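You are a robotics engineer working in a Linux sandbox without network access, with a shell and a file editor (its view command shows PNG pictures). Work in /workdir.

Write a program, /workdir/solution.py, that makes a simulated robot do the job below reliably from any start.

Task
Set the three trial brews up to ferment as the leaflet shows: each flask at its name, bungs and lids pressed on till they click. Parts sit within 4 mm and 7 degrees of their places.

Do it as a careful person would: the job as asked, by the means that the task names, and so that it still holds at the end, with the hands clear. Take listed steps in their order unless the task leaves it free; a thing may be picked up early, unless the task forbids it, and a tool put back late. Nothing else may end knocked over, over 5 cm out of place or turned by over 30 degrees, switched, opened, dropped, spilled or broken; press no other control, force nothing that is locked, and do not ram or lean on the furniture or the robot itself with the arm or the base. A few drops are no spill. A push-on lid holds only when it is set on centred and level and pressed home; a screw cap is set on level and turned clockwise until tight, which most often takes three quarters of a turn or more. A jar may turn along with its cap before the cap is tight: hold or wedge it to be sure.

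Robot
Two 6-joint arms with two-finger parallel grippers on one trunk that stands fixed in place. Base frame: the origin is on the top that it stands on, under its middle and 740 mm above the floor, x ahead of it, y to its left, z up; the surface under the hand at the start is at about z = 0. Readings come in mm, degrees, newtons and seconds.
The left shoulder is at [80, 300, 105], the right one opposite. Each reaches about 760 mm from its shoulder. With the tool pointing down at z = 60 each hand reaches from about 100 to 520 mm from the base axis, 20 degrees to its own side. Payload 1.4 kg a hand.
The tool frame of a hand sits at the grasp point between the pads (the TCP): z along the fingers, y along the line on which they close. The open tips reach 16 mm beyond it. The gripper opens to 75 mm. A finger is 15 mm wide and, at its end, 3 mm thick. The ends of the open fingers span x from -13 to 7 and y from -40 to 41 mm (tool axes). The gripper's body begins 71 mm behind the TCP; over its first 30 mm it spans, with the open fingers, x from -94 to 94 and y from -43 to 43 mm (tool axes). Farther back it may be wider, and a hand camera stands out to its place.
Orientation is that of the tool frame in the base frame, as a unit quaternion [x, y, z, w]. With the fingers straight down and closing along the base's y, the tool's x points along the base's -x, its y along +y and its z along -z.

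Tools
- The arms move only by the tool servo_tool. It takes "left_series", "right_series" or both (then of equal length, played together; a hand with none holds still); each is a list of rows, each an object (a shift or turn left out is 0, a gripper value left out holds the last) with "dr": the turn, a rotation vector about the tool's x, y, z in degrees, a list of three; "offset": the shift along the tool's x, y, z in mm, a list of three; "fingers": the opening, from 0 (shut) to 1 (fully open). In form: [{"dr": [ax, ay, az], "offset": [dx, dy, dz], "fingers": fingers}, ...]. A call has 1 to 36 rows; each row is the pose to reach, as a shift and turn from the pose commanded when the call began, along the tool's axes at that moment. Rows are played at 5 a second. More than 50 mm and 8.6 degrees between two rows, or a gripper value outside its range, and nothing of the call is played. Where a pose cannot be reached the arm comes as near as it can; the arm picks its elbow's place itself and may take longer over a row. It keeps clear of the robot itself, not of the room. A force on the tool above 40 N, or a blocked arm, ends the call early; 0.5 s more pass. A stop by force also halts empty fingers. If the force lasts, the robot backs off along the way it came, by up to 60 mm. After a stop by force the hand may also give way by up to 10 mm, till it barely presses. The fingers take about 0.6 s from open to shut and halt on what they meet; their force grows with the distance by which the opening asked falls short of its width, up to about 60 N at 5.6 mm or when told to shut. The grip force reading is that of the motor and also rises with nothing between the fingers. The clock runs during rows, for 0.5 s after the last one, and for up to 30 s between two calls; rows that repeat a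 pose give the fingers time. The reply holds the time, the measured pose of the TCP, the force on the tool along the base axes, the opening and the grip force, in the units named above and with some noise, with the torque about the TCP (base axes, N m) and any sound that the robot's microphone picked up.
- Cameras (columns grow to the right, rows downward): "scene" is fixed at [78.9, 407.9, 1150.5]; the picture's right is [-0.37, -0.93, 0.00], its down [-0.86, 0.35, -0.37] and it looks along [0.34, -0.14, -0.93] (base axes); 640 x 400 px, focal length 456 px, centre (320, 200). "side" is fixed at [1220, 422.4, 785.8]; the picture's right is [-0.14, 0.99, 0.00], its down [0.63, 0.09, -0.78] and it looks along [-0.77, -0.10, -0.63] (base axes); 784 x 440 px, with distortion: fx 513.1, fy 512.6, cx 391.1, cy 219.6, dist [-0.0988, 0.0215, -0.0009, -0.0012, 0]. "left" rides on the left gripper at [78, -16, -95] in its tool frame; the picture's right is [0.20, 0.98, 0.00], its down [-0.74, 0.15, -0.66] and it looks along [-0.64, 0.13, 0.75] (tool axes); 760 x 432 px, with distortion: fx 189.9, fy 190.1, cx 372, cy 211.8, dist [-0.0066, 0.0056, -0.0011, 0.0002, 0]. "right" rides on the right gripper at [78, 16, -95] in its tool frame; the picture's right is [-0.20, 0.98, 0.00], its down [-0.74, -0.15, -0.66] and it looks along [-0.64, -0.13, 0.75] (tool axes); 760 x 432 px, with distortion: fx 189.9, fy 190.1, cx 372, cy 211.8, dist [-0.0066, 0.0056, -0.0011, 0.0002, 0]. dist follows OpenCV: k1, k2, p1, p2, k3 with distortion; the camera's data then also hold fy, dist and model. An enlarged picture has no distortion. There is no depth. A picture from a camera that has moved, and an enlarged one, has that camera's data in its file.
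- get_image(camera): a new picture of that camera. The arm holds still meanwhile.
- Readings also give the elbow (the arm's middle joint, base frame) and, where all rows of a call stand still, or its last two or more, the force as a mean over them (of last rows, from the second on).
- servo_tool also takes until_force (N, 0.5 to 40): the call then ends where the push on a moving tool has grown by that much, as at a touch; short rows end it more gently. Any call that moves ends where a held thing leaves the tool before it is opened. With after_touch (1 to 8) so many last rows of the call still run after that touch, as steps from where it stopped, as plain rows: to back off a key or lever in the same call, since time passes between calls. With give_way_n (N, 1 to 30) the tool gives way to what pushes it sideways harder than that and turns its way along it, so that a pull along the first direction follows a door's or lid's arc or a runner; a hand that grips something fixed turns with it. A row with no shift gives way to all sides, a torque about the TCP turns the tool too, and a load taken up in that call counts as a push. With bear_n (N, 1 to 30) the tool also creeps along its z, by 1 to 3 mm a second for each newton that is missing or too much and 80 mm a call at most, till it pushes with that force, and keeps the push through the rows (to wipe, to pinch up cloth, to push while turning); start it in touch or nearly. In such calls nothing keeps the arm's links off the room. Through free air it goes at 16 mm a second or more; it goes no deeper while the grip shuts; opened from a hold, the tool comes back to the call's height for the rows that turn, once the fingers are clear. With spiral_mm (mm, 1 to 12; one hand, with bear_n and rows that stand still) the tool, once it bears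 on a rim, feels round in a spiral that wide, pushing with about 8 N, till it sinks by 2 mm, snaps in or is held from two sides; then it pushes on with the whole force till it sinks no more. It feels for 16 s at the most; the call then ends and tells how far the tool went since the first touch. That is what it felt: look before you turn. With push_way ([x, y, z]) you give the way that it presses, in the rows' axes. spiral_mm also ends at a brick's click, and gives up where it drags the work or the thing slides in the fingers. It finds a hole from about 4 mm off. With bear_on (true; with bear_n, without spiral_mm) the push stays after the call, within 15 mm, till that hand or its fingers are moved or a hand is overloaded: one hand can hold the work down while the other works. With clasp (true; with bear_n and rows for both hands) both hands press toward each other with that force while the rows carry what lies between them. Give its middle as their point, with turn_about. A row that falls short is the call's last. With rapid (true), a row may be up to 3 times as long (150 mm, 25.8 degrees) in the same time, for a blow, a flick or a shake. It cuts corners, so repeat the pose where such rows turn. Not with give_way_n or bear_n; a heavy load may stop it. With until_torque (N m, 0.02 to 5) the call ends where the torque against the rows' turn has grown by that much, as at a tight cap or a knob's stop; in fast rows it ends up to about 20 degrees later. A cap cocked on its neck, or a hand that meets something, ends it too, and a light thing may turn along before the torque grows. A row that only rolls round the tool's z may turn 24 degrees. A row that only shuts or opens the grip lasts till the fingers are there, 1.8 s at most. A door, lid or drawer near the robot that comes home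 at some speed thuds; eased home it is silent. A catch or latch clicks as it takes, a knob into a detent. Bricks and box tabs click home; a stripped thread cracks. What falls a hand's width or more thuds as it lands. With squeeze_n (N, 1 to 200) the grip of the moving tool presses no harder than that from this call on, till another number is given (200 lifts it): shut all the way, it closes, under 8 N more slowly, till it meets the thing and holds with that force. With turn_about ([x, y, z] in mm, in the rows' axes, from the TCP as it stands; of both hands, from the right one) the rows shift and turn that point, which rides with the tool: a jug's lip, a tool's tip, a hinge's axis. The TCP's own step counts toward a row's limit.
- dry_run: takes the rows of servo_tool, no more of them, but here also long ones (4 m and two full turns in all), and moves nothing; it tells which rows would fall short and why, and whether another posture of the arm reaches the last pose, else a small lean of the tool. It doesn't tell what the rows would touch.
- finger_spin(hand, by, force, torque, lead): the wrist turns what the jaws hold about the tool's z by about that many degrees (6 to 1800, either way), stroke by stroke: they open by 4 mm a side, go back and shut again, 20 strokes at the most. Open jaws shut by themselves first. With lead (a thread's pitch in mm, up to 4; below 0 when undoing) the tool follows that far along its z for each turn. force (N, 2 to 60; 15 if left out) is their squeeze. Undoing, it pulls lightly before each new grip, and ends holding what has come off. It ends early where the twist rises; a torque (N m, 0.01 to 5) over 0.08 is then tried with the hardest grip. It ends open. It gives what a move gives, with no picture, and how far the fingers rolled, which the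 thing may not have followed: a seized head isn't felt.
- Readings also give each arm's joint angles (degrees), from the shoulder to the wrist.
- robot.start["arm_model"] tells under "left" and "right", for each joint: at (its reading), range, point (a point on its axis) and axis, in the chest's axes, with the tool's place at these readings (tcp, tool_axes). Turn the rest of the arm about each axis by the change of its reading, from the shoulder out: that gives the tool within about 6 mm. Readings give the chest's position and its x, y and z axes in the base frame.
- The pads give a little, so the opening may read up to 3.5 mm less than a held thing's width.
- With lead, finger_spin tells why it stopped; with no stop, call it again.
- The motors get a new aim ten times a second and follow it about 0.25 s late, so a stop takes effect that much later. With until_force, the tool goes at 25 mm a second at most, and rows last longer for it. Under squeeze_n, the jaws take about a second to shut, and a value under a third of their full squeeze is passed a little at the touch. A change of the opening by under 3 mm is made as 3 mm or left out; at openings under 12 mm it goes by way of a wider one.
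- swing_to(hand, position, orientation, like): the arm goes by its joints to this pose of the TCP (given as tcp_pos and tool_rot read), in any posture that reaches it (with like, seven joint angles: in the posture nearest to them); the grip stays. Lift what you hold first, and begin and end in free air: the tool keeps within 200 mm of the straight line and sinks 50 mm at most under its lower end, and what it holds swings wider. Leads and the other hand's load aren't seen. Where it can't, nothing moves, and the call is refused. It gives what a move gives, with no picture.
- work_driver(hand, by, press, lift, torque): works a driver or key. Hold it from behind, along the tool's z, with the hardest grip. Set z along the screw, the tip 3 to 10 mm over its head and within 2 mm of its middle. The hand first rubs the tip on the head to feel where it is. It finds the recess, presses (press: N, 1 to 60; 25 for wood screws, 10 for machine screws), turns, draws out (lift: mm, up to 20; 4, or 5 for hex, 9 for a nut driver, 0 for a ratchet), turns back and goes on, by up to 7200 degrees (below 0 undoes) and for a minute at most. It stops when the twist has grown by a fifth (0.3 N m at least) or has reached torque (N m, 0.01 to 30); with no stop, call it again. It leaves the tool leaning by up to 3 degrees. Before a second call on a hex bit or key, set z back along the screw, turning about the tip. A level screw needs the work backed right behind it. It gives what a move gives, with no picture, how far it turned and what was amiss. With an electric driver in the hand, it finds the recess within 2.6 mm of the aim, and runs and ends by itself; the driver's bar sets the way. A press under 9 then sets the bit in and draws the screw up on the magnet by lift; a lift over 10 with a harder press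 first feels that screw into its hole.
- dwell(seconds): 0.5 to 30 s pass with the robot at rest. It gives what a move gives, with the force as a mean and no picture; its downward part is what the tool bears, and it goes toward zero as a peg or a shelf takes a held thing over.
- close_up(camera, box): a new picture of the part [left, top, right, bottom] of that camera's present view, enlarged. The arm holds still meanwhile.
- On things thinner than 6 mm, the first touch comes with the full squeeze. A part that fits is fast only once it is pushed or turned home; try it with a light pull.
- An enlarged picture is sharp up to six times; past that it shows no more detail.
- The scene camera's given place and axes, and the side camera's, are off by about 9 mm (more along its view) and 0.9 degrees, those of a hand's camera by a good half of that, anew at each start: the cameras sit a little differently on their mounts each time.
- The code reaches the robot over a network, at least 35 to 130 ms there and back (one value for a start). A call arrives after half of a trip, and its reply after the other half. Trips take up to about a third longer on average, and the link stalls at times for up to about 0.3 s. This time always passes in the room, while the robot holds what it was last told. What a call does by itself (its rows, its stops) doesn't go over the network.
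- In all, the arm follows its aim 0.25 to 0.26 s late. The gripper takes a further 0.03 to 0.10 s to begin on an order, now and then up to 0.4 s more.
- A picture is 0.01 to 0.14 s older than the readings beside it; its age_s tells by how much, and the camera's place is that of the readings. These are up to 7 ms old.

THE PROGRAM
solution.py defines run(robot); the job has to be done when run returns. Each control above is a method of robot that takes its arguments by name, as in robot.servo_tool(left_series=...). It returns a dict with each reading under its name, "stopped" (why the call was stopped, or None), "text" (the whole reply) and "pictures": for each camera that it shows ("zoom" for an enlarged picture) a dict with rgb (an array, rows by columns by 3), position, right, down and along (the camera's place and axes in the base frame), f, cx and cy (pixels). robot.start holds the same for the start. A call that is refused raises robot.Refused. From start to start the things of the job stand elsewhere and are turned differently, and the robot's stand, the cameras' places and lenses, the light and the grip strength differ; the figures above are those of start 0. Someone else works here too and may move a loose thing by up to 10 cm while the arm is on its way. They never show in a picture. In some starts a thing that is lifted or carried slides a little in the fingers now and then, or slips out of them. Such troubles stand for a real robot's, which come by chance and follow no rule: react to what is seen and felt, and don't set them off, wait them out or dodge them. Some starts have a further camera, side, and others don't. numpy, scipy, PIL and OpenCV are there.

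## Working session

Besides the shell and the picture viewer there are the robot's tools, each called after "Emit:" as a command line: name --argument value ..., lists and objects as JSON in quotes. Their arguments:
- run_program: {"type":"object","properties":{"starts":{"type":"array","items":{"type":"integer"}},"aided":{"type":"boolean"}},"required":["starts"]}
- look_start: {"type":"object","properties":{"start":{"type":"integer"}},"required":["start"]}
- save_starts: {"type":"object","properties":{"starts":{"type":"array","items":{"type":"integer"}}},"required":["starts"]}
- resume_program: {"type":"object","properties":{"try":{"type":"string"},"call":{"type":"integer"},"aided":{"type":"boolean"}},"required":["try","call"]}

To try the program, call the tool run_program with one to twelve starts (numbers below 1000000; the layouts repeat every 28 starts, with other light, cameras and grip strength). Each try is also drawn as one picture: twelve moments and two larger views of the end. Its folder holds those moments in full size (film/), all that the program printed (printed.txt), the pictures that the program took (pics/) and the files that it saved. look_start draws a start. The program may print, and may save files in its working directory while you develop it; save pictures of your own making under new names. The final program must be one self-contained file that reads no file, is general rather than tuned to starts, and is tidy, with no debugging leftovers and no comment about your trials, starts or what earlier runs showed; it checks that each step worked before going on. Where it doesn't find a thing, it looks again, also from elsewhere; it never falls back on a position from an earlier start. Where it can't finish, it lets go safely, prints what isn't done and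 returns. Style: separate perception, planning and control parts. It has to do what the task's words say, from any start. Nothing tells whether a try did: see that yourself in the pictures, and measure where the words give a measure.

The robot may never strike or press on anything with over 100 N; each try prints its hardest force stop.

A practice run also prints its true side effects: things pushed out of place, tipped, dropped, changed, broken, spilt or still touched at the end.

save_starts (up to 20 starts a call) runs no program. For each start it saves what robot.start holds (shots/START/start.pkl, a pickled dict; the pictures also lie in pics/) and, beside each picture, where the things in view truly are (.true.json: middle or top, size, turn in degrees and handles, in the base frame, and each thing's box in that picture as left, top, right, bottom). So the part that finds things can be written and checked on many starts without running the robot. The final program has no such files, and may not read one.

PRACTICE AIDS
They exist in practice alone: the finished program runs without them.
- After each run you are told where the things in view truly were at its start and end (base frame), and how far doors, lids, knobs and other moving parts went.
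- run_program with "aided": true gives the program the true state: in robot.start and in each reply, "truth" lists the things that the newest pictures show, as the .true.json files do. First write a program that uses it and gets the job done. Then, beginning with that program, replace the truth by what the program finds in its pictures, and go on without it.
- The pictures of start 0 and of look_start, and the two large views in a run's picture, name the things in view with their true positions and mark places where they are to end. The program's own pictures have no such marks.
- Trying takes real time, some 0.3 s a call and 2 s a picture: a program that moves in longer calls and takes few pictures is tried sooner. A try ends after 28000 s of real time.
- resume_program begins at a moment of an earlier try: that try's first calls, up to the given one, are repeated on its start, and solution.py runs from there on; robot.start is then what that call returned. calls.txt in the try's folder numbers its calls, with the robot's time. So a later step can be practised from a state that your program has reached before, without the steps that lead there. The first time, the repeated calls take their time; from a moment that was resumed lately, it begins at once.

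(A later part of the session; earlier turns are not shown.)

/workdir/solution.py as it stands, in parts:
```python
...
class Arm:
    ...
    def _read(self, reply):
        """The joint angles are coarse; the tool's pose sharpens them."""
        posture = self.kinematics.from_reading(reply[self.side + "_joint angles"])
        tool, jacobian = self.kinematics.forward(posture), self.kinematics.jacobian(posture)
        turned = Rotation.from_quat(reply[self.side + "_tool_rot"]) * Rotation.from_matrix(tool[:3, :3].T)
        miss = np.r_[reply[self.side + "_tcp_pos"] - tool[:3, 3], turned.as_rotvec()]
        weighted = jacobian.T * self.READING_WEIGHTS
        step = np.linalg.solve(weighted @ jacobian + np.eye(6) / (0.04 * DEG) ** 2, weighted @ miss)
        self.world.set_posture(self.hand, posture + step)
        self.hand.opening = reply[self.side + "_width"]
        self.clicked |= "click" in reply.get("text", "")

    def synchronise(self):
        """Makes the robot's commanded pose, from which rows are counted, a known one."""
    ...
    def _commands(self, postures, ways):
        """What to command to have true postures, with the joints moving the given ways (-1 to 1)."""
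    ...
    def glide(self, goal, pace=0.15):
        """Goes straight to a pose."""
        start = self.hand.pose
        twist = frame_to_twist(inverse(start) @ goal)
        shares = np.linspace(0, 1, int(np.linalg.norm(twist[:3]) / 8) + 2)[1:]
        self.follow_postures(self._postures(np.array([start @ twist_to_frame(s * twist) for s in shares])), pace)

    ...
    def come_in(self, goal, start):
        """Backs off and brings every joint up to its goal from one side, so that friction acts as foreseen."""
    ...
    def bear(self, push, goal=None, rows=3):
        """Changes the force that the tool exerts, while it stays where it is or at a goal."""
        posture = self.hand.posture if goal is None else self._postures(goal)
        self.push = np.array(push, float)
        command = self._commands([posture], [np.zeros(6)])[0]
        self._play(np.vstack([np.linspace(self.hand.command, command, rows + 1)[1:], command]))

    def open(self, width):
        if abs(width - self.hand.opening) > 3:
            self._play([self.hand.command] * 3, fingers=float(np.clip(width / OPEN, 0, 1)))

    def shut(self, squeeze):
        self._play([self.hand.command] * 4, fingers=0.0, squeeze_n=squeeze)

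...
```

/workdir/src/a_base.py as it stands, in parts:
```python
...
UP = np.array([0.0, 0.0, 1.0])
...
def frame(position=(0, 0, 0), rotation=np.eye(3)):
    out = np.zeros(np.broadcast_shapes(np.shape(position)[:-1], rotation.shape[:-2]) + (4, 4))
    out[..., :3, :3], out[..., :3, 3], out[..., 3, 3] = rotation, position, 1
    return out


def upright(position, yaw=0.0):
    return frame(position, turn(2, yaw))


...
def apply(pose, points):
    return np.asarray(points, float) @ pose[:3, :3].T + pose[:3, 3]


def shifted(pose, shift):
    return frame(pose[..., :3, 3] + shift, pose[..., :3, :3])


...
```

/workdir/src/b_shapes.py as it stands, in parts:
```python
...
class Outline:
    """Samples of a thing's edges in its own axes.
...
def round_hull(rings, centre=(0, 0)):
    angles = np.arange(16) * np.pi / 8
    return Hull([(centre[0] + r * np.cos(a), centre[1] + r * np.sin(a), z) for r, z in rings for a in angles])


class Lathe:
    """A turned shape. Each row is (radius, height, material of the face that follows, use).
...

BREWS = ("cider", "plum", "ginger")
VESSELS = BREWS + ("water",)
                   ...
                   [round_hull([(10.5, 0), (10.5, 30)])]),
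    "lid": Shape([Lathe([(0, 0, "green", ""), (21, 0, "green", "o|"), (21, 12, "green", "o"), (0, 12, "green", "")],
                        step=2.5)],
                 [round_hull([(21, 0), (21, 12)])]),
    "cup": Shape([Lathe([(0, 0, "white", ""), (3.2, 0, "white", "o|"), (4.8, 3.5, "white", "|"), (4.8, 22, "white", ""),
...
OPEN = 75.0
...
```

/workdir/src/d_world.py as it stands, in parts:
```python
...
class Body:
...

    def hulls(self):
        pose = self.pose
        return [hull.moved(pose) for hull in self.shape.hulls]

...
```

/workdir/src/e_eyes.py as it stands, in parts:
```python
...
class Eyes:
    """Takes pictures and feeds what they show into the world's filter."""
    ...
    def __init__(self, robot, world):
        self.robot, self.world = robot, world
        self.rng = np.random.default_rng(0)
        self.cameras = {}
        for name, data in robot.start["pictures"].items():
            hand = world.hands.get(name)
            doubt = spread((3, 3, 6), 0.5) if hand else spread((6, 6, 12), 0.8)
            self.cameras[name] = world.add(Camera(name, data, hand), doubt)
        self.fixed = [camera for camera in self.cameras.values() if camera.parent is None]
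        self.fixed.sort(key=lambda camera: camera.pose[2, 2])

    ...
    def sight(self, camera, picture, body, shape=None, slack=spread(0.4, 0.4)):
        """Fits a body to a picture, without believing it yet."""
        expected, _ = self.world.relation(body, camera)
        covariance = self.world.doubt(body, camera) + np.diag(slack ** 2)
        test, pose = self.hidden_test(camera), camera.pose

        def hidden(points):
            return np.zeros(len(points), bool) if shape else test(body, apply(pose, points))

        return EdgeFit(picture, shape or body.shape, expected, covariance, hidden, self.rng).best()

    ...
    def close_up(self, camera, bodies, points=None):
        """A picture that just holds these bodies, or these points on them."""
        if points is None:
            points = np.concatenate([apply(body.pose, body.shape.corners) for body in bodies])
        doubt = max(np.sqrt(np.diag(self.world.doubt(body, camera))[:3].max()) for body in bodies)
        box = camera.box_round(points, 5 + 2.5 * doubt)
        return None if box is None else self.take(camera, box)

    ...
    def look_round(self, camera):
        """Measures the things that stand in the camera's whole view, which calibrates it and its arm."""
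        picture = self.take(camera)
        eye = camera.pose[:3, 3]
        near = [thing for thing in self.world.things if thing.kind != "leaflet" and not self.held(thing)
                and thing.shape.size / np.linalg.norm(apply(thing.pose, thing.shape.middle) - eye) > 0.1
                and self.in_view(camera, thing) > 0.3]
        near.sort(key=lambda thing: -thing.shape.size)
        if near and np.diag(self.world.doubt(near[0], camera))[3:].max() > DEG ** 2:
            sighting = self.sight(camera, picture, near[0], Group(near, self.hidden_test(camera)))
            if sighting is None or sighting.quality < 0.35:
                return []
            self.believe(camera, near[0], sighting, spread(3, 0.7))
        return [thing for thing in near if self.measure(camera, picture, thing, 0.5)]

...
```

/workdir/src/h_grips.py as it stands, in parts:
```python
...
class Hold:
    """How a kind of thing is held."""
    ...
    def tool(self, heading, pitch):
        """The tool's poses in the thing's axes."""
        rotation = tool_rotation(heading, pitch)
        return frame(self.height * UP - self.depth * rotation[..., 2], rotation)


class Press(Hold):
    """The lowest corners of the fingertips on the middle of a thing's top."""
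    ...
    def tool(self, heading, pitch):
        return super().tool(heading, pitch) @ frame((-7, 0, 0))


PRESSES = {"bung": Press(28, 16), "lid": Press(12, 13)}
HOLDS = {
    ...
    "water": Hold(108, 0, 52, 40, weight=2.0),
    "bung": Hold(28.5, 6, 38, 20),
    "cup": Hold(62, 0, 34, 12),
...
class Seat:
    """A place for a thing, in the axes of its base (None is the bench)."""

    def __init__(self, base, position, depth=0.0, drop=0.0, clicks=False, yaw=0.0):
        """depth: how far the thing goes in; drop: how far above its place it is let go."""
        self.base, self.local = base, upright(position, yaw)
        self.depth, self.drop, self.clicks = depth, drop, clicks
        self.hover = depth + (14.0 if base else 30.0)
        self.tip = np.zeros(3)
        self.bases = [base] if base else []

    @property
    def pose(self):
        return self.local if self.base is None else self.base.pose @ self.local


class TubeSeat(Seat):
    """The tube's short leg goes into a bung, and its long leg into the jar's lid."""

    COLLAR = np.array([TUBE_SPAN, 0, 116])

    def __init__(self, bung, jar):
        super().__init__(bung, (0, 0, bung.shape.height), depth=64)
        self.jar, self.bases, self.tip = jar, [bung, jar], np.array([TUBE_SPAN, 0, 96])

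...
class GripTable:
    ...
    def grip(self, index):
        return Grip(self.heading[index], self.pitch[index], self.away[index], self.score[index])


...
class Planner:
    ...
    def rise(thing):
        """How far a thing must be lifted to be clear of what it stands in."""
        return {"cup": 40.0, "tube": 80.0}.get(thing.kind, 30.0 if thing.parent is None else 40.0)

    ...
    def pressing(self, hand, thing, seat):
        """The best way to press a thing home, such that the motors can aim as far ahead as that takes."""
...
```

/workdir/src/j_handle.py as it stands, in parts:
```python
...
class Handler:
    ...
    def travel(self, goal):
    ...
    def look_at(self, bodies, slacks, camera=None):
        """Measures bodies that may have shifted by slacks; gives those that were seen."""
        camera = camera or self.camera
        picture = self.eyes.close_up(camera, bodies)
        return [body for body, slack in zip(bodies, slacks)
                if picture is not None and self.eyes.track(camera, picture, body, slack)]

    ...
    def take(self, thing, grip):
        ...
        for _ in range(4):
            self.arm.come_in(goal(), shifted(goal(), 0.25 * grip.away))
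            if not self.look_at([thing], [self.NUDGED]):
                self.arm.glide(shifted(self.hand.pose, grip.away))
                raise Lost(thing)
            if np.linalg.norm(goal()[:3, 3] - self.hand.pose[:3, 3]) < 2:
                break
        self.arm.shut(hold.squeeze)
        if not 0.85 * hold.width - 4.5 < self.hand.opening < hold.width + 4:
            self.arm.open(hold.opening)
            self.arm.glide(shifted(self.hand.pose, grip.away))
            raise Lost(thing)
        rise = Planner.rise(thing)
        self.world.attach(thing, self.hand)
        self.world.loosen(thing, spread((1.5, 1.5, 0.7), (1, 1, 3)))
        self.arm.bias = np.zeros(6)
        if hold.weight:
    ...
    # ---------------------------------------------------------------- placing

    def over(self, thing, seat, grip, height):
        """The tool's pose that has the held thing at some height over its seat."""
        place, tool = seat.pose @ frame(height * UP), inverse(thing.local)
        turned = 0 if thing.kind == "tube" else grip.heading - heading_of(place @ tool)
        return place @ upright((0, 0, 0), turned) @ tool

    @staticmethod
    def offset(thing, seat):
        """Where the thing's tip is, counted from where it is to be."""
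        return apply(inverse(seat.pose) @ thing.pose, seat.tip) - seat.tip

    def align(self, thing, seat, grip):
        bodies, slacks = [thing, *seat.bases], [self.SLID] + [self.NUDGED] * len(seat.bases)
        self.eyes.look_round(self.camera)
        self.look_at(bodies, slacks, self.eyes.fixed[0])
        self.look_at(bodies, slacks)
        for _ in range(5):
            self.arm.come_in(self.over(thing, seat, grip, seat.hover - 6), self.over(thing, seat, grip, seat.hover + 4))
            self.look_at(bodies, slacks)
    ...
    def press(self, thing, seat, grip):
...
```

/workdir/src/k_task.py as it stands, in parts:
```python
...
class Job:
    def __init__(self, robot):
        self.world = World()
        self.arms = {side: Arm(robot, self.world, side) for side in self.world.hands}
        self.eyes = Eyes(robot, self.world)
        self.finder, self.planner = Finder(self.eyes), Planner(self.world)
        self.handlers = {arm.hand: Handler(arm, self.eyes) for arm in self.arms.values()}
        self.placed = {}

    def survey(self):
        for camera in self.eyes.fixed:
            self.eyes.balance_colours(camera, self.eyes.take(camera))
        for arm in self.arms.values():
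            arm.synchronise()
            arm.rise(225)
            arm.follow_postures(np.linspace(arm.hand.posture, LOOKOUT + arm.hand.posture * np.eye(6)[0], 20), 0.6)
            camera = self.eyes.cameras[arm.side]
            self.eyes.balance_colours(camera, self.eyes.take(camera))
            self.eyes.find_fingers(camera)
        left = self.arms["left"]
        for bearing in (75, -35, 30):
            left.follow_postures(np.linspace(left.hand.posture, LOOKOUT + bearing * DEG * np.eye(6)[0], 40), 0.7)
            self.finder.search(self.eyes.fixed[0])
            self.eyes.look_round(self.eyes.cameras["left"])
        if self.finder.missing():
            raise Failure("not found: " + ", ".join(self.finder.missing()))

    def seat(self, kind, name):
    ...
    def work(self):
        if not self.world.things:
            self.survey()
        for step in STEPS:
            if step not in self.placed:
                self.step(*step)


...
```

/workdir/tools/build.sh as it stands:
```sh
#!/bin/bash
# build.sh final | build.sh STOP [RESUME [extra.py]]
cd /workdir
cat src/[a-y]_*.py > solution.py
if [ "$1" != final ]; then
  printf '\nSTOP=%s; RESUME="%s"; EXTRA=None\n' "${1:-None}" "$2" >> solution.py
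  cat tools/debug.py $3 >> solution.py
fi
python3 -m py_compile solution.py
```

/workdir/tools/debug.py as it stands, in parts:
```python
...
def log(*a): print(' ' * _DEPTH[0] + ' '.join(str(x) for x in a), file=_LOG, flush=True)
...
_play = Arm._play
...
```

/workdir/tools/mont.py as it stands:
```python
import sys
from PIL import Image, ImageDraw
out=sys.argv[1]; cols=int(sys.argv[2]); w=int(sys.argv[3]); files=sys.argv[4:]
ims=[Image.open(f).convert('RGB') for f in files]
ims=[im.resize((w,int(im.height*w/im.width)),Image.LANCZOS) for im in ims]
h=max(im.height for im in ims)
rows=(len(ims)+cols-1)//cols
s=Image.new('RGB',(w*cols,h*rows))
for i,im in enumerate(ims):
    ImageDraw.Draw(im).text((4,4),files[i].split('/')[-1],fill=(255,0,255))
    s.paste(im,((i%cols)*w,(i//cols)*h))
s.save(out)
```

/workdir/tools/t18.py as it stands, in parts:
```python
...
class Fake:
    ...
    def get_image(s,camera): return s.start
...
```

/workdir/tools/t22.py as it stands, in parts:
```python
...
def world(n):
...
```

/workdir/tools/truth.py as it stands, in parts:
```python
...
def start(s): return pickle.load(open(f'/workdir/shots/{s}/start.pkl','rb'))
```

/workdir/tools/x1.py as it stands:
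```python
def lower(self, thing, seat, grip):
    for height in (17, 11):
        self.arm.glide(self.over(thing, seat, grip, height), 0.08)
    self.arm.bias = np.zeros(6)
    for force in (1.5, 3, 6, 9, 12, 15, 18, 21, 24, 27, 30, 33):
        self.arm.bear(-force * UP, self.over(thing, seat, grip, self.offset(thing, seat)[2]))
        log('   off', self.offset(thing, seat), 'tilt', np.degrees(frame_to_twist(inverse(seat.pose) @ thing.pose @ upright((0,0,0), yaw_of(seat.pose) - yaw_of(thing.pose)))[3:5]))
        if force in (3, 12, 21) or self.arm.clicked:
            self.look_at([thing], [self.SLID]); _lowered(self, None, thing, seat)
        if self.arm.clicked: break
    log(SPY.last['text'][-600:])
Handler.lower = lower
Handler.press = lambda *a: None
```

```bash
cd /workdir && python3 - <<'EOF'
import re
def sub(f,a,b):
    s=open(f).read(); assert s.count(a)==1,(f,a,s.count(a)); open(f,'w').write(s.replace(a,b))
sub('src/b_shapes.py','''[Lathe([(0, 0, "green", ""), (21, 0, "green", "o|"), (21, 12, "green", "o"), (0, 12, "green", "")],
                        step=2.5)],
                 [round_hull([(21, 0), (21, 12)])]),''','''[Lathe([(0, 0, "green", ""), (21.3, 0, "green", "o|"), (21.3, 11.5, "green", "o"),
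                         (0, 11.5, "green", "")], step=2.5)],
                 [round_hull([(21.3, 0), (21.3, 11.5)])]),''')
sub('src/b_shapes.py','''BREWS = ("cider"''','''class Squashed:
    """A shape that is pressed to a share of its size along an axis."""

    def __init__(self, shape, axis, share):
        self.shape, self.matrix = shape, np.eye(3) - (1 - share) * np.outer(axis, axis)

    def outline(self, eye):
        plain = self.shape.outline(np.linalg.solve(self.matrix, eye))
        return Outline(plain.points @ self.matrix, plain.tangents @ self.matrix, plain.inward @ self.matrix,
                       plain.inner, plain.outer, plain.seen)


BREWS = ("cider"''')
sub('src/d_world.py','''    def hulls(self):
        pose = self.pose''','''    @property
    def held(self):
        return isinstance(self.parent, Hand)

    @property
    def looks(self):
        """Its shape as it is now: a rubber bung gives in a grip."""
        if self.kind == "bung" and self.held:
            return Squashed(self.shape, self.local[1, :3], min(1.0, (self.parent.opening + 1.2) / self.shape.size))
        return self.shape

    def hulls(self):
        pose = self.pose''')
sub('src/e_eyes.py','shape or body.shape, expected','shape or body.looks, expected')
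sub('src/e_eyes.py','not self.held(thing)','not thing.held')
sub('src/e_eyes.py','''    @staticmethod
    def held(body):
        return isinstance(body.parent, Hand)

''','')
sub('src/e_eyes.py','''        for name, data in robot.start["pictures"].items():
            hand = world.hands.get(name)''','''        for name in robot.start["pictures"]:
            hand, data = world.hands.get(name), robot.get_image(camera=name)["pictures"][name]''')
sub('src/k_task.py','''        self.eyes = Eyes(robot, self.world)''','''        for arm in self.arms.values():
            arm.synchronise()
        self.eyes = Eyes(robot, self.world)''')
sub('src/k_task.py','''            arm.synchronise()
            arm.rise(225)''','''            arm.rise(225)''')
sub('src/i_control.py','''    def open(self, width):
        if abs(width - self.hand.opening) > 3:
            self._play([self.hand.command] * 3, fingers=float(np.clip(width / OPEN, 0, 1)))

    def shut(self, squeeze):
        self._play([self.hand.command] * 4, fingers=0.0, squeeze_n=squeeze)''','''    def _at_rest(self):
        """Rows that keep the arm where it is, even when the gripper shakes its friction loose."""
        self.bias = np.zeros(6)
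        return self._commands([self.hand.posture] * 3, np.zeros((3, 6)))

    def open(self, width):
        if abs(width - self.hand.opening) > 3:
            self._play(self._at_rest(), fingers=float(np.clip(width / OPEN, 0, 1)))

    def shut(self, squeeze):
        self._play(self._at_rest(), fingers=0.0, squeeze_n=squeeze)''')
sub('src/h_grips.py','"bung": Hold(28.5, 6, 38, 20)','"bung": Hold(28.5, 6, 38, 35)')
sub('src/h_grips.py','"lid": Press(12, 13)','"lid": Press(11.5, 13)')
sub('src/j_handle.py','0.85 * hold.width - 4.5','0.8 * hold.width - 4')
EOF
cat >> tools/x1.py <<'EOF'
def _fixmount(job):
    cam = job.eyes.cameras['left']; new = frame((77.05, -16.75, -94.22), cam.mount[:3, :3]); cam.mount = new
    job.work()
EXTRA = _fixmount
EOF
tools/build.sh 5 /workdir/runs/013_start0/ck_178.pkl tools/x1.py
```

```text
(no output)
```

Emit:
resume_program --try "runs/013_start0" --call 178 --aided true

```text
start 0: the program ran to its end; ended at 262 s after 9 calls; force stops 0; side effects: none; picture: runs/019_start0/film.png
truly, at the start (base frame, mm): flask stand middle [441.0, 209.0, 12.0], turned -139.0 degrees; cider flask middle [576.0, 471.0, 78.0], turned -145.0 degrees; plum wine flask middle [725.0, 341.0, 78.0], turned -140.0 degrees; ginger beer flask middle [659.0, 579.0, 78.0], turned -106.0 degrees; catch jar middle [628.0, 212.0, 58.0], turned -134.0 degrees; airlock cup middle [347.0, -98.0, 52.0], turned -99.0 degrees; airlock float middle [253.0, 36.0, 15.0], turned -136.0 degrees; airlock cup middle [335.0, -167.0, 52.0], turned -99.0 degrees; airlock float middle [94.0, 69.0, 15.0], turned -147.0 degrees; blow-off tube middle [370.0, -247.0, 88.0], turned 173.0 degrees; bored bung middle [391.0, -5.0, 14.0], turned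 -153.0 degrees; bored bung middle [277.0, -21.0, 14.0], turned -101.0 degrees; bored bung middle [168.0, -124.0, 14.0], turned -133.0 degrees; airlock lid middle [141.0, -39.0, 6.0], turned -133.0 degrees; airlock lid middle [128.0, -183.0, 6.0], turned -140.0 degrees; airlock holder middle [335.0, -172.0, 35.0], turned -99.0 degrees
truly, at the end (base frame, mm): flask stand middle [441.0, 209.0, 12.0], turned -139.0 degrees; cider flask middle [555.0, 299.0, 86.0], turned -163.0 degrees; plum wine flask middle [473.0, 231.0, 86.0], turned -168.0 degrees; ginger beer flask middle [395.0, 162.0, 86.0], turned -142.0 degrees; catch jar middle [328.0, 102.0, 66.0], turned -163.0 degrees; airlock cup middle [347.0, -98.0, 52.0], turned -99.0 degrees; airlock float middle [253.0, 36.0, 15.0], turned -136.0 degrees; airlock cup middle [335.0, -167.0, 52.0], turned -99.0 degrees; airlock float middle [94.0, 69.0, 15.0], turned -147.0 degrees; blow-off tube middle [370.0, -247.0, 88.0], turned 173.0 degrees; bored bung middle [391.0, -5.0, 14.0], turned -153.0 degrees; bored bung middle [278.0, -21.0, 14.0], turned -101.0 degrees; bored bung middle [168.0, -124.0, 14.0], turned -133.0 degrees; airlock lid middle [141.0, -39.0, 6.0], turned -133.0 degrees; airlock lid middle [128.0, -183.0, 6.0], turned -140.0 degrees; airlock holder middle [335.0, -172.0, 35.0], turned -99.0 degrees
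<run_path>.Lost: the bung isn't where it was
calls 187 sim 262 real 22 wait 17
```

```bash
cd /workdir && cat $(ls -d runs/* | tail -1)/log.txt | cut -c1-200
```

```text
[178 t0] step bung ginger
 [178 t0] take bung h-60/p35/s0.99
  [178 t0] travel 
  [180] round left tu wa cu cu li bu bu bu fl 
  [181] left bung True 78/77 local [268.6 -24.3   0.1] tilt 0.0
  [182] glide miss [0.5 0.5 0.4] dq [  2  -7  -4  12  14 -19] z 44.4
  [183] come_in miss [-0.6  1.7 -0.8] dq [ 14 -12  21  19 -24 -19] z 32.7
  [184] left bung True 76/75 local [268.8 -24.3   0.1] tilt 0.0
  [185] shut 43.2 0.0
  [187] glide miss [ 0.4 -0.6 -0.5] dq [ -7  24 -12  -7  14   4] z 62.6
  FAIL take the bung isn't where it was
 FAIL step the bung isn't where it was
FAIL step the bung isn't where it was
Traceback (most recent call last):
  File "solution.py", line 2269, in run
    (EXTRA or Job.work)(job)
  File "solution.py", line 2290, in _fixmount
    job.work()
  File "solution.py", line 2173, in work
    self.step(*step)
  File "solution.py", line 2162, in step
    handler.take(transfer.thing, transfer.take)
  File "solution.py", line 2026, in take
    raise Lost(thing)
<run_path>.Lost: the bung isn't where it was
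```

```bash
cd /workdir && cat > tools/sub.py <<'EOF'
def sub(f,a,b):
    f='/workdir/'+f; s=open(f).read(); assert s.count(a)==1,(f,a,s.count(a)); open(f,'w').write(s.replace(a,b))
EOF
python3 - <<'EOF'
exec(open('tools/sub.py').read())
sub('src/i_control.py','''        return self._commands([self.hand.posture] * 3, np.zeros((3, 6)))

    def open(self, width):
        if abs(width - self.hand.opening) > 3:
            self._play(self._at_rest(), fingers=float(np.clip(width / OPEN, 0, 1)))

    def shut(self, squeeze):
        self._play(self._at_rest(), fingers=0.0, squeeze_n=squeeze)''','''        return self._commands([self.hand.posture] * rows, np.zeros((rows, 6)))

    def open(self, width):
        for _ in range(3):
            if abs(width - self.hand.opening) > 3:
                self._play(self._at_rest(5), fingers=float(np.clip(width / OPEN, 0, 1)))

    def shut(self, squeeze):
        for _ in range(3):
            self._play(self._at_rest(10), fingers=0.0, squeeze_n=squeeze)
            if self.grip_force > 0.5 * squeeze:
                return''')
sub('src/i_control.py','def _at_rest(self):','def _at_rest(self, rows):')
sub('src/i_control.py','''        self.hand.opening = reply[self.side + "_width"]''','''        self.hand.opening, self.grip_force = reply[self.side + "_width"], reply[self.side + "_finger_force"]''')
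EOF
tools/build.sh 5 /workdir/runs/013_start0/ck_178.pkl tools/x1.py
```

```text
(no output)
```

Emit:
resume_program --try "runs/013_start0" --call 178 --aided true

```text
start 0: the program ran to its end; ended at 305 s after 42 calls; force stops 0; side effects: none; picture: runs/020_start0/film.png
truly, at the start (base frame, mm): flask stand middle [441.0, 209.0, 12.0], turned -139.0 degrees; cider flask middle [576.0, 471.0, 78.0], turned -145.0 degrees; plum wine flask middle [725.0, 341.0, 78.0], turned -140.0 degrees; ginger beer flask middle [659.0, 579.0, 78.0], turned -106.0 degrees; catch jar middle [628.0, 212.0, 58.0], turned -134.0 degrees; airlock cup middle [347.0, -98.0, 52.0], turned -99.0 degrees; airlock float middle [253.0, 36.0, 15.0], turned -136.0 degrees; airlock cup middle [335.0, -167.0, 52.0], turned -99.0 degrees; airlock float middle [94.0, 69.0, 15.0], turned -147.0 degrees; blow-off tube middle [370.0, -247.0, 88.0], turned 173.0 degrees; bored bung middle [391.0, -5.0, 14.0], turned -153.0 degrees; bored bung middle [277.0, -21.0, 14.0], turned -101.0 degrees; bored bung middle [168.0, -124.0, 14.0], turned -133.0 degrees; airlock lid middle [141.0, -39.0, 6.0], turned -133.0 degrees; airlock lid middle [128.0, -183.0, 6.0], turned -140.0 degrees; airlock holder middle [335.0, -172.0, 35.0], turned -99.0 degrees
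truly, at the end (base frame, mm): flask stand middle [441.0, 209.0, 12.0], turned -139.0 degrees; cider flask middle [555.0, 299.0, 86.0], turned -163.0 degrees; plum wine flask middle [473.0, 231.0, 86.0], turned -168.0 degrees; ginger beer flask middle [395.0, 162.0, 86.0], turned -144.0 degrees; catch jar middle [328.0, 102.0, 66.0], turned -163.0 degrees; airlock cup middle [347.0, -98.0, 52.0], turned -99.0 degrees; airlock float middle [253.0, 36.0, 15.0], turned -136.0 degrees; airlock cup middle [335.0, -167.0, 52.0], turned -99.0 degrees; airlock float middle [94.0, 69.0, 15.0], turned -147.0 degrees; blow-off tube middle [370.0, -247.0, 88.0], turned 173.0 degrees; bored bung middle [391.0, -5.0, 14.0], turned -153.0 degrees; bored bung middle [395.0, 161.0, 166.0], turned -65.0 degrees; bored bung middle [168.0, -124.0, 14.0], turned -133.0 degrees; airlock lid middle [141.0, -39.0, 6.0], turned -133.0 degrees; airlock lid middle [128.0, -183.0, 6.0], turned -140.0 degrees; airlock holder middle [335.0, -172.0, 35.0], turned -99.0 degrees
calls 220 sim 305 real 99 wait 92
```

```bash
cd /workdir && cat $(ls -d runs/* | tail -1)/log.txt | cut -c1-200
```

```text
[178 t0] step bung ginger
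 [178 t0] take bung h-60/p35/s0.99
  [178 t0] travel 
  [180] round left ho tu wa cu cu li bu bu bu fl 
  [181] left bung True 80/80 local [268. -24.   0.] tilt 0.0
  [182] glide miss [ 0.2  3.  -1. ] dq [ 26 -15  22  35   4 -15] z 43.0
  [183] come_in miss [-1.7  2.4 -1.3] dq [  8 -14  25  43 -21   5] z 32.2
  [184] left bung True 75/75 local [268.2 -23.9   0.1] tilt 0.0
  [185] come_in miss [ 0.3  0.8 -1. ] dq [ 15   3  20 -18 -15 -12] z 32.5
  [186] left bung True 76/76 local [268.2 -23.9   0.1] tilt 0.0
  [187] shut 29.4 31.6
  [188] glide miss [ 1.3  3.3 -2.4] dq [ 49   7  30  12 -12  -6] z 60.7
  [189] left bung True 82/82 local [16.5  0.2 28.5] tilt 0.5
 [189 t264] put bung  h-27/p35/s0.99
  [189 t264] travel 
  [190 t269] align bung  h-27/p35/s0.99
   [191] round left ho tu pl ci gi wa cu cu 
   [192] scene bung False -/- local [16.5  0.3 28.4] tilt 0.7
   [192] scene ginger True 83/85 local [65.6  5.8  7.8] tilt 0.4
   [193] left bung True 67/68 local [16.4  0.3 28.6] tilt 0.8
   [193] left ginger True 65/65 local [65.7  5.9  7.8] tilt 0.4
   [194] come_in miss [-0.8  1.4 -1. ] dq [13 -1  9 26  9 19] z 203.4
   [195] left bung True 73/73 local [16.4  0.3 28.6] tilt 0.6
   [195] left ginger True 65/65 local [65.7  5.9  7.7] tilt 0.3
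   [196] come_in miss [-1.  -1.2 -1.3] dq [-31  14   2  17  10 -12] z 203.1
   [197] left bung True 73/73 local [16.5  0.3 28.6] tilt 0.8
   [197] left ginger True 64/64 local [65.8  5.9  7.7] tilt 0.3
   [198] come_in miss [0.2 1.7 0.5] dq [ 53   3 -18  26 -57 -10] z 204.9
   [199] left bung True 75/75 local [16.5  0.3 28.6] tilt 0.3
   [199] left ginger True 66/66 local [65.8  5.9  7.7] tilt 0.3
   offset [ 0.9 -0.2 24.7] true [('ginger b', [395.0, 162.0, 86.0], [8.0, 163.0]), ('bored bu', [394.0, 162.0, 186.0], [172.0, 200.0])]
  [200] glide miss [ 0.4 -0.1 -0.5] dq [-13  30 -27  23  30   8] z 196.8
  [201] glide miss [ 0.5 -2.1  2.3] dq [-47  32 -79  41  34 -17] z 193.6
  [202] bear [-0.  -0.  -1.5] [383.6 159.2 193.3] F [-2.8, 1.8, -1.1]
     off [-0.6  1.5 13. ] tilt [-0.1  0.1]
  [203] bear [-0. -0. -3.] [382.8 158.6 192.9] F [0.9, -0.5, 3.9]
     off [ 0.1  2.5 12.6] tilt [ 0.1 -0.1]
  [204] left bung True 79/80 local [16.6  0.3 28.5] tilt 0.3
  offset [ 0.9  2.9 12.6] true [('ginger b', [394.0, 163.0, 86.0], [8.0, 163.0]), ('bored bu', [394.0, 160.0, 174.0], [160.0, 188.0])]
  [205] bear [-0. -0. -6.] [383.  159.7 193. ] F [0.3, -1.2, 5.1]
     off [ 0.4  1.4 12.7] tilt [ 0.1 -0.1]
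  [206] bear [-0. -0. -9.] [383.4 159.9 192.4] F [0.8, -1.2, 8.3]
     off [ 0.1  1.2 12.1] tilt [ 0.3 -0.1]
  [207] bear [ -0.  -0. -12.] [383.8 159.7 192.1] F [1.0, -1.0, 11.4]
     off [-0.5  1.2 11.8] tilt [0.3 0. ]
  [208] left bung True 77/78 local [16.6  0.3 28.4] tilt 0.2
  offset [-0.   2.5 11.9] true [('ginger b', [394.0, 163.0, 86.0], [8.0, 163.0]), ('bored bu', [394.0, 160.0, 173.0], [159.0, 187.0])]
  [209] bear [ -0.  -0. -15.] [383.  159.6 190.8] F [-0.6, -0.5, 12.4]
     off [ 0.5  1.7 10.6] tilt [ 0.4 -0.3]
  [210] bear [ -0.  -0. -18.] [382.8 159.8 190.8] F [1.1, 0.1, 17.9]
     off [ 0.8  1.6 10.6] tilt [ 0.5 -0.2]
  [211] bear [ -0.  -0. -21.] [382.  158.9 187.5] F [0.9, -0.5, 18.9]
     off [1.4 2.7 7.3] tilt [ 0.6 -0.6]
  [212] left bung True 76/76 local [16.6  0.3 28.3] tilt 0.9
  offset [1.8 3.6 7.3] true [('ginger b', [394.0, 163.0, 86.0], [8.0, 163.0]), ('bored bu', [394.0, 160.0, 171.0], [157.0, 186.0])]
  [213] bear [ -0.  -0. -24.] [382.5 159.  184.3] F [0.7, 0.1, 19.9]
     off [1.  2.7 4.1] tilt [ 0.8 -0.6]
  [214] bear [ -0.  -0. -27.] [382.5 159.3 182.2] F [1.2, -0.6, 24.6]
     off [1.1 2.5 2. ] tilt [ 1.1 -0.6]
  [215] bear [ -0.  -0. -30.] [382.9 160.2 180.9] F [1.0, -0.2, 27.8]
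     off [1.  1.6 0.7] tilt [ 1.2 -0.5]
  [216] bear [ -0.  -0. -33.] [382.  157.5 180.1] F [1.3, -0.5, 29.2]
     off [ 1.   4.6 -0.1] tilt [ 1.4 -0.6]
  left_width: 36.7
left_finger_force: 38.1
left_joint angles: [23.1, -3.7, 0.0, 100.1, 47.5, 87.2, -2.8]
left_elbow: [63.0, 299.0, 368.0]
right_tcp_pos: [350.6, -230.0, 332.4]
right_tool_rot: [-0.114, 0.932, 0.042, 0.34]
right_force: [-0.6, 0.0, -0.9]
right_ft_torque: [0.02, 0.0, -0.02]
right_width: 75.0
right_finger_force: 0.0
right_joint angles: [13.4, -4.9, 0.0, 64.2, 80.6, 89.6, -0.4]
right_elbow: [57.9, -301.1, 368.1]
left joints allow a turn about the tool's z of: [120.0, -130.0]
chest position: [0.1, 0.1, 105.0]
chest axes: [[1.0, 0.0, 0.0004], [0.0, 1.0, 0.0001], [-0.0004, -0.0001, 1.0]]
  [217] bear [0 0 0] [384.1 162.  184.6] F [-0.8, 0.3, -0.6]
  [219] glide miss [ 1.2 -0.9 -1.9] dq [ -9  25  22 -40   9  21] z 212.6
  [220] left bung True 76/76 local [  0.9   1.2 143.8] tilt 2.1
  [220] left ginger True 58/57 local [65.8  5.9  7.7] tilt 0.3
== checkpoint 220 real 99 wait 92
```

```bash
cd /workdir && ls runs/020_start0/pics | tail -12; ls runs/020_start0/film out | head -60; cat runs/020_start0/printed.txt | head
```

```text
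232_zoom.json
232_zoom.png
234_zoom.json
234_zoom.png
239_zoom.json
239_zoom.png
244_zoom.json
244_zoom.png
248_zoom.json
248_zoom.png
257_zoom.json
257_zoom.png
out:
a.png
b.png
cal0.pkl
fix0.pkl
found.pkl
m.png
p0.txt
p1.txt
sheet0.png
sheet1.png
sheet2.png
sheet3.png

runs/020_start0/film:
00_244s.png
01_244s.png
02_257s.png
03_257s.png
04_272s.png
05_272s.png
06_287s.png
07_287s.png
08_302s.png
09_302s.png
10_305s.png
11_305s.png
calls 220 sim 305 real 99 wait 92
```

```bash
cd /workdir && python3 tools/mont.py out/m.png 2 600 runs/020_start0/pics/239_zoom.png runs/020_start0/pics/248_zoom.png runs/020_start0/pics/257_zoom.png runs/020_start0/film/08_302s.png; ls pics runs/00[3-6]*/pics | head -70
```

```text
pics:

runs/003_start0/pics:
000_left.json
000_left.png
000_right.json
000_right.png
000_scene.json
000_scene.png
000_side.json
000_side.png
001_zoom.json
001_zoom.png
002_zoom.json
002_zoom.png

runs/004_start0/pics:
000_left.json
000_left.png
000_right.json
000_right.png
000_scene.json
000_scene.png
000_side.json
000_side.png
001_zoom.json
001_zoom.png
002_zoom.json
002_zoom.png
003_zoom.json
003_zoom.png
004_zoom.json
004_zoom.png
005_zoom.json
005_zoom.png
006_zoom.json
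006_zoom.png
007_zoom.json
007_zoom.png
008_zoom.json
008_zoom.png
009_zoom.json
009_zoom.png
010_zoom.json
010_zoom.png
011_zoom.json
011_zoom.png
012_zoom.json
012_zoom.png
013_zoom.json
013_zoom.png

runs/005_start27/pics:
000_left.json
000_left.png
000_right.json
000_right.png
000_scene.json
000_scene.png
000_side.json
000_side.png

runs/006_start0/pics:
000_left.json
000_left.png
000_right.json
000_right.png
000_scene.json
000_scene.png
000_side.json
```

View /workdir/out/m.png

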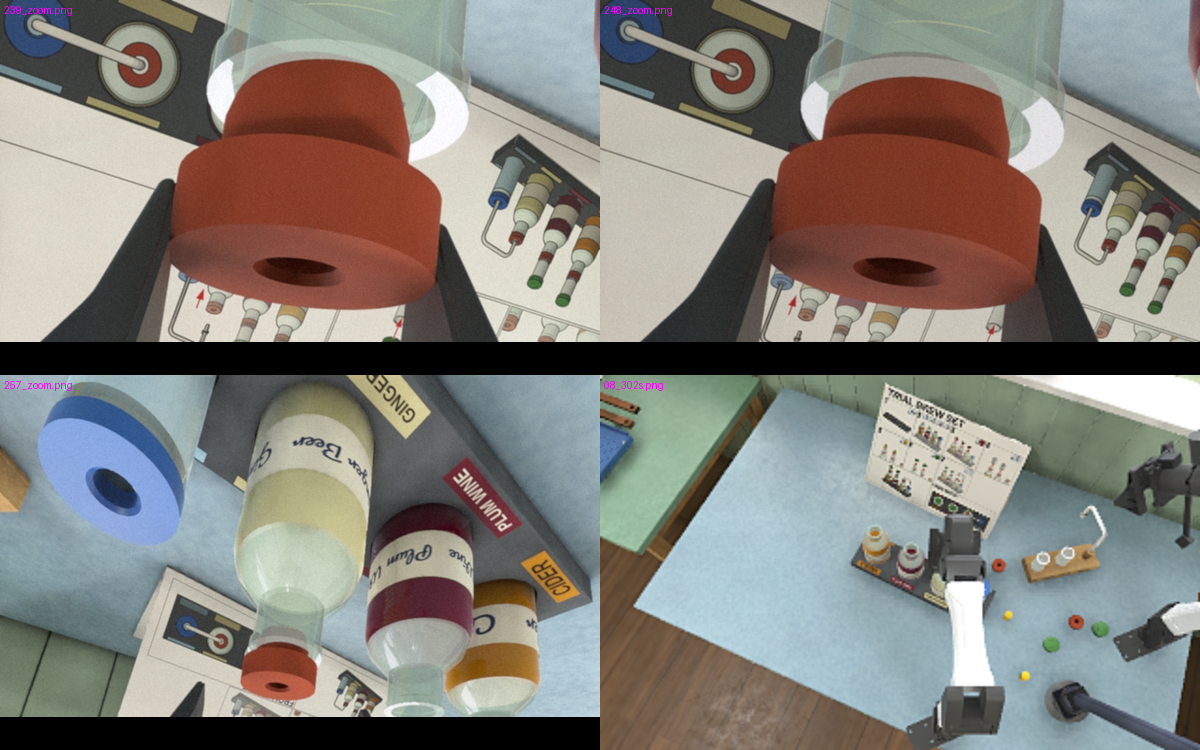

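```bash
cd /workdir && cat > tools/x4.py <<'EOF'
BOIL = ('left_', 'right_', 'chest', 'left joints', 'right joints', 'time_s')
def said(): return [l for l in SPY.last['text'].split('\n') if not l.startswith(BOIL)]
def tr(thing): return [(t['name'][:8], t['centre'], t['foot_top_z']) for t in SPY.truth or [] if np.linalg.norm(np.array(t['centre'][:2]) - thing.pose[:2, 3]) < 45]
def EXTRA(job):
    hand = job.world.hands['left']; self = job.handlers[hand]; thing = job.placed['bung', 'ginger']; seat = job.seat('bung', 'ginger')
    grip = job.planner.pressing(hand, thing, seat); press = PRESSES['bung']
    def goal(height):
        top = apply(thing.pose, press.height * UP)
        return upright(top + (height - press.height) * UP) @ press.tool(grip.heading, grip.pitch)
    self.arm.open(press.opening); self.travel(goal(25)); self.look_at([thing], [self.SLID])
    for _ in range(3):
        self.arm.come_in(goal(5), goal(15)); self.look_at([thing], [self.SLID])
        if np.linalg.norm((goal(5) - self.hand.pose)[:2, 3]) < 1.5: break
    self.arm.glide(goal(0), 0.08)
    for force in (4, 8, 14, 20, 25, 29, 33, 36, 39, 42):
        self.arm.bear(-force * UP, goal((self.hand.pose - goal(0))[2, 3])); log(said(), [k for k in SPY.last if not k.startswith(BOIL)])
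        if force in (14, 29, 36, 39):
            self.look_at([thing], [self.SLID]); log(tr(thing))
            job.eyes.close_up(job.eyes.cameras['side'], [thing])
    self.arm.bear((0, 0, 0), rows=4); self.arm.glide(shifted(self.hand.pose, 25 * UP)); self.look_at([thing], [self.SLID]); log(tr(thing))
EOF
tools/build.sh None /workdir/runs/020_start0/ck_220.pkl tools/x4.py
```

```text
(no output)
```

Emit:
resume_program --try "runs/020_start0" --call 220 --aided true

```text
start 0: the program ran to its end; ended at 333 s after 28 calls; force stops 0; side effects: none; picture: runs/021_start0/film.png
truly, at the start (base frame, mm): flask stand middle [441.0, 209.0, 12.0], turned -139.0 degrees; cider flask middle [576.0, 471.0, 78.0], turned -145.0 degrees; plum wine flask middle [725.0, 341.0, 78.0], turned -140.0 degrees; ginger beer flask middle [659.0, 579.0, 78.0], turned -106.0 degrees; catch jar middle [628.0, 212.0, 58.0], turned -134.0 degrees; airlock cup middle [347.0, -98.0, 52.0], turned -99.0 degrees; airlock float middle [253.0, 36.0, 15.0], turned -136.0 degrees; airlock cup middle [335.0, -167.0, 52.0], turned -99.0 degrees; airlock float middle [94.0, 69.0, 15.0], turned -147.0 degrees; blow-off tube middle [370.0, -247.0, 88.0], turned 173.0 degrees; bored bung middle [391.0, -5.0, 14.0], turned -153.0 degrees; bored bung middle [277.0, -21.0, 14.0], turned -101.0 degrees; bored bung middle [168.0, -124.0, 14.0], turned -133.0 degrees; airlock lid middle [141.0, -39.0, 6.0], turned -133.0 degrees; airlock lid middle [128.0, -183.0, 6.0], turned -140.0 degrees; airlock holder middle [335.0, -172.0, 35.0], turned -99.0 degrees
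truly, at the end (base frame, mm): flask stand middle [441.0, 209.0, 12.0], turned -139.0 degrees; cider flask middle [555.0, 299.0, 86.0], turned -163.0 degrees; plum wine flask middle [473.0, 231.0, 86.0], turned -168.0 degrees; ginger beer flask middle [394.0, 162.0, 86.0], turned -144.0 degrees; catch jar middle [328.0, 102.0, 66.0], turned -163.0 degrees; airlock cup middle [347.0, -98.0, 52.0], turned -99.0 degrees; airlock float middle [253.0, 36.0, 15.0], turned -136.0 degrees; airlock cup middle [335.0, -167.0, 52.0], turned -99.0 degrees; airlock float middle [94.0, 69.0, 15.0], turned -147.0 degrees; blow-off tube middle [370.0, -247.0, 88.0], turned 173.0 degrees; bored bung middle [391.0, -5.0, 14.0], turned -153.0 degrees; bored bung middle [396.0, 162.0, 165.0], turned -54.0 degrees; bored bung middle [168.0, -124.0, 14.0], turned -133.0 degrees; airlock lid middle [141.0, -39.0, 6.0], turned -133.0 degrees; airlock lid middle [128.0, -183.0, 6.0], turned -140.0 degrees; leaflet middle [706.0, 42.0, 133.0], turned -141.0 degrees
<run_path>.Stopped: stopped in row 4 (left hand): the arm was blocked (hand on something outside); the commanded pose is now the measured one
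calls 248 sim 333 real 100 wait 41
```

```bash
cd /workdir && cat $(ls -d runs/* | tail -1)/log.txt | cut -c1-260
```

```text
[222 t309] travel 
[224] left bung True 84/84 local [  0.6   1.5 144.4] tilt 2.1
[225] come_in miss [-1.5  1.2 -1.3] dq [  7  -3  13  37  -2 -13] z 201.7
[226] left bung True 78/79 local [  0.9   1.5 144.5] tilt 2.1
[227] come_in miss [ 0.4 -0.6  1.5] dq [ -1  25 -59  38 -10  -2] z 204.5
[228] left bung True 81/81 local [  1.    1.5 144.5] tilt 2.0
[229] glide miss [ 0.5 -0.2  0.3] dq [  5  40 -55  44  -9   3] z 198.3
[230] bear [-0. -0. -4.] [382.8 160.7 197.9] F [-0.4, 0.2, 3.0]
[] ['stopped', 'text', 'truth', 'pictures']
[231] bear [-0. -0. -8.] [382.8 159.8 197.4] F [-1.0, 0.2, 5.1]
[] ['stopped', 'text', 'truth', 'pictures']
[232] bear [ -0.  -0. -14.] [383.2 159.8 196.9] F [-0.4, 0.1, 13.3]
[] ['stopped', 'text', 'truth', 'pictures']
[233] left bung True 79/79 local [  1.    1.6 144.5] tilt 2.0
[('ginger b', [395.0, 162.0, 86.0], [8.0, 163.0]), ('bored bu', [394.0, 161.0, 166.0], [151.0, 181.0])]
[235] bear [ -0.  -0. -20.] [383.9 160.3 197.2] F [0.7, -0.5, 17.1]
[] ['stopped', 'text', 'truth', 'pictures']
[236] bear [ -0.  -0. -25.] [384.1 159.6 192.5] F [2.4, 0.6, 20.6]
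[] ['stopped', 'text', 'truth', 'pictures']
[237] bear [ -0.  -0. -29.] [384.4 159.3 192. ] F [1.2, -0.8, 24.5]
[] ['stopped', 'text', 'truth', 'pictures']
[238] left bung True 52/76 local [  1.6   3.2 140.7] tilt 6.3
[('ginger b', [394.0, 162.0, 86.0], [8.0, 163.0]), ('bored bu', [395.0, 161.0, 165.0], [149.0, 182.0])]
[240] bear [ -0.  -0. -33.] [385.2 157.8 192.8] F [-0.6, 1.3, 28.3]
[] ['stopped', 'text', 'truth', 'pictures']
[241] bear [ -0.  -0. -36.] [385.5 158.  192.3] F [-1.6, 1.3, 30.8]
[] ['stopped', 'text', 'truth', 'pictures']
[242] left bung True 76/77 local [  1.4   3.4 140.8] tilt 7.2
[('ginger b', [394.0, 162.0, 85.0], [8.0, 163.0]), ('bored bu', [395.0, 161.0, 165.0], [147.0, 182.0])]
[244] bear [ -0.  -0. -39.] [386.3 157.8 193. ] F [-1.0, 0.6, 33.0]
[] ['stopped', 'text', 'truth', 'pictures']
[245] left bung True 75/75 local [  1.4   3.4 140.9] tilt 7.7
[('ginger b', [394.0, 162.0, 85.0], [8.0, 163.0]), ('bored bu', [395.0, 161.0, 165.0], [147.0, 183.0])]
!! 247 ['stopped in row 4 (left hand): the arm was blocked (hand on something outside); the commanded pose is now the measured one']
FAIL bear stopped in row 4 (left hand): the arm was blocked (hand on something outside); the commanded pose is now the measured one
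Traceback (most recent call last):
  File "solution.py", line 2273, in run
    (EXTRA or Job.work)(job)
  File "solution.py", line 2294, in EXTRA
    self.arm.bear(-force * UP, goal((self.hand.pose - goal(0))[2, 3])); log(said(), [k for k in SPY.last if not k.startswith(BOIL)])
  File "solution.py", line 1943, in bear
    self._play(np.vstack([np.linspace(self.hand.command, command, rows + 1)[1:], command]))
  File "solution.py", line 2231, in play
    r = _play(self, commands, *a, **k)
  File "solution.py", line 1890, in _play
    raise Stopped(reply["stopped"])
<run_path>.Stopped: stopped in row 4 (left hand): the arm was blocked (hand on something outside); the commanded pose is now the measured one
```

```bash
cd /workdir && ls runs/021_start0/pics/*.png | tr '\n' ' '; python3 tools/mont.py out/m.png 3 440 $(ls runs/021_start0/pics/*zoom.png | sed -n '4,10p;12p' | head -6)
```

```text
runs/021_start0/pics/258_zoom.png runs/021_start0/pics/262_zoom.png runs/021_start0/pics/264_zoom.png runs/021_start0/pics/266_zoom.png runs/021_start0/pics/272_zoom.png runs/021_start0/pics/273_zoom.png runs/021_start0/pics/277_zoom.png runs/021_start0/pics/278_zoom.png runs/021_start0/pics/281_zoom.png runs/021_start0/pics/282_zoom.png runs/021_start0/pics/284_zoom.png runs/021_start0/pics/285_zoom.png 
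```

View /workdir/out/m.png

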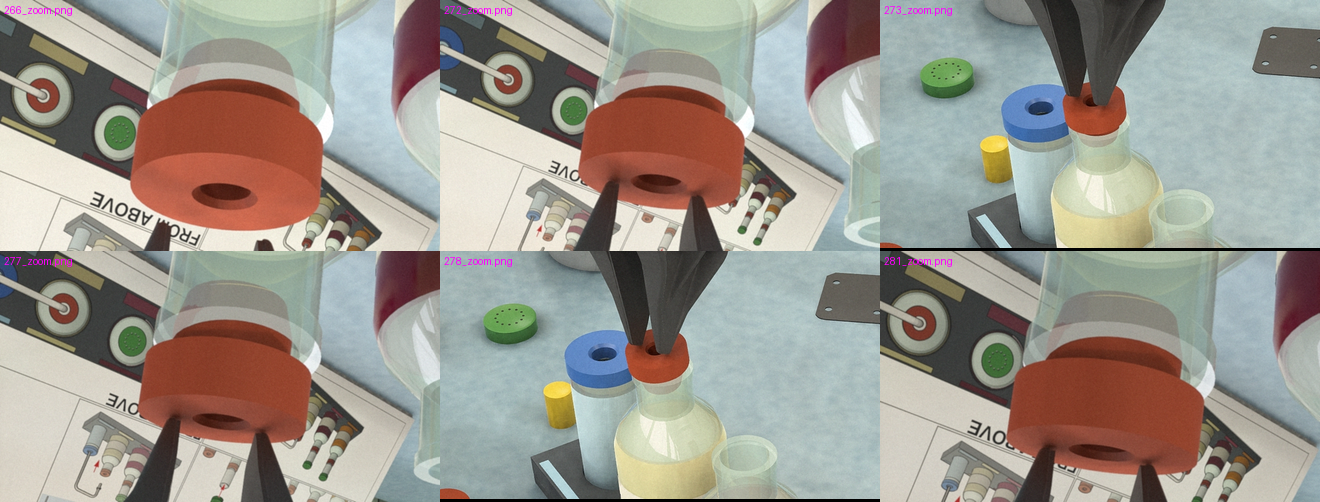

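```bash
cd /workdir && python3 tools/mont.py out/m.png 4 330 runs/003_start0/pics/*zoom.png runs/004_start0/pics/00[1-9]_zoom.png runs/004_start0/pics/010_zoom.png
```

```text
(no output)
```

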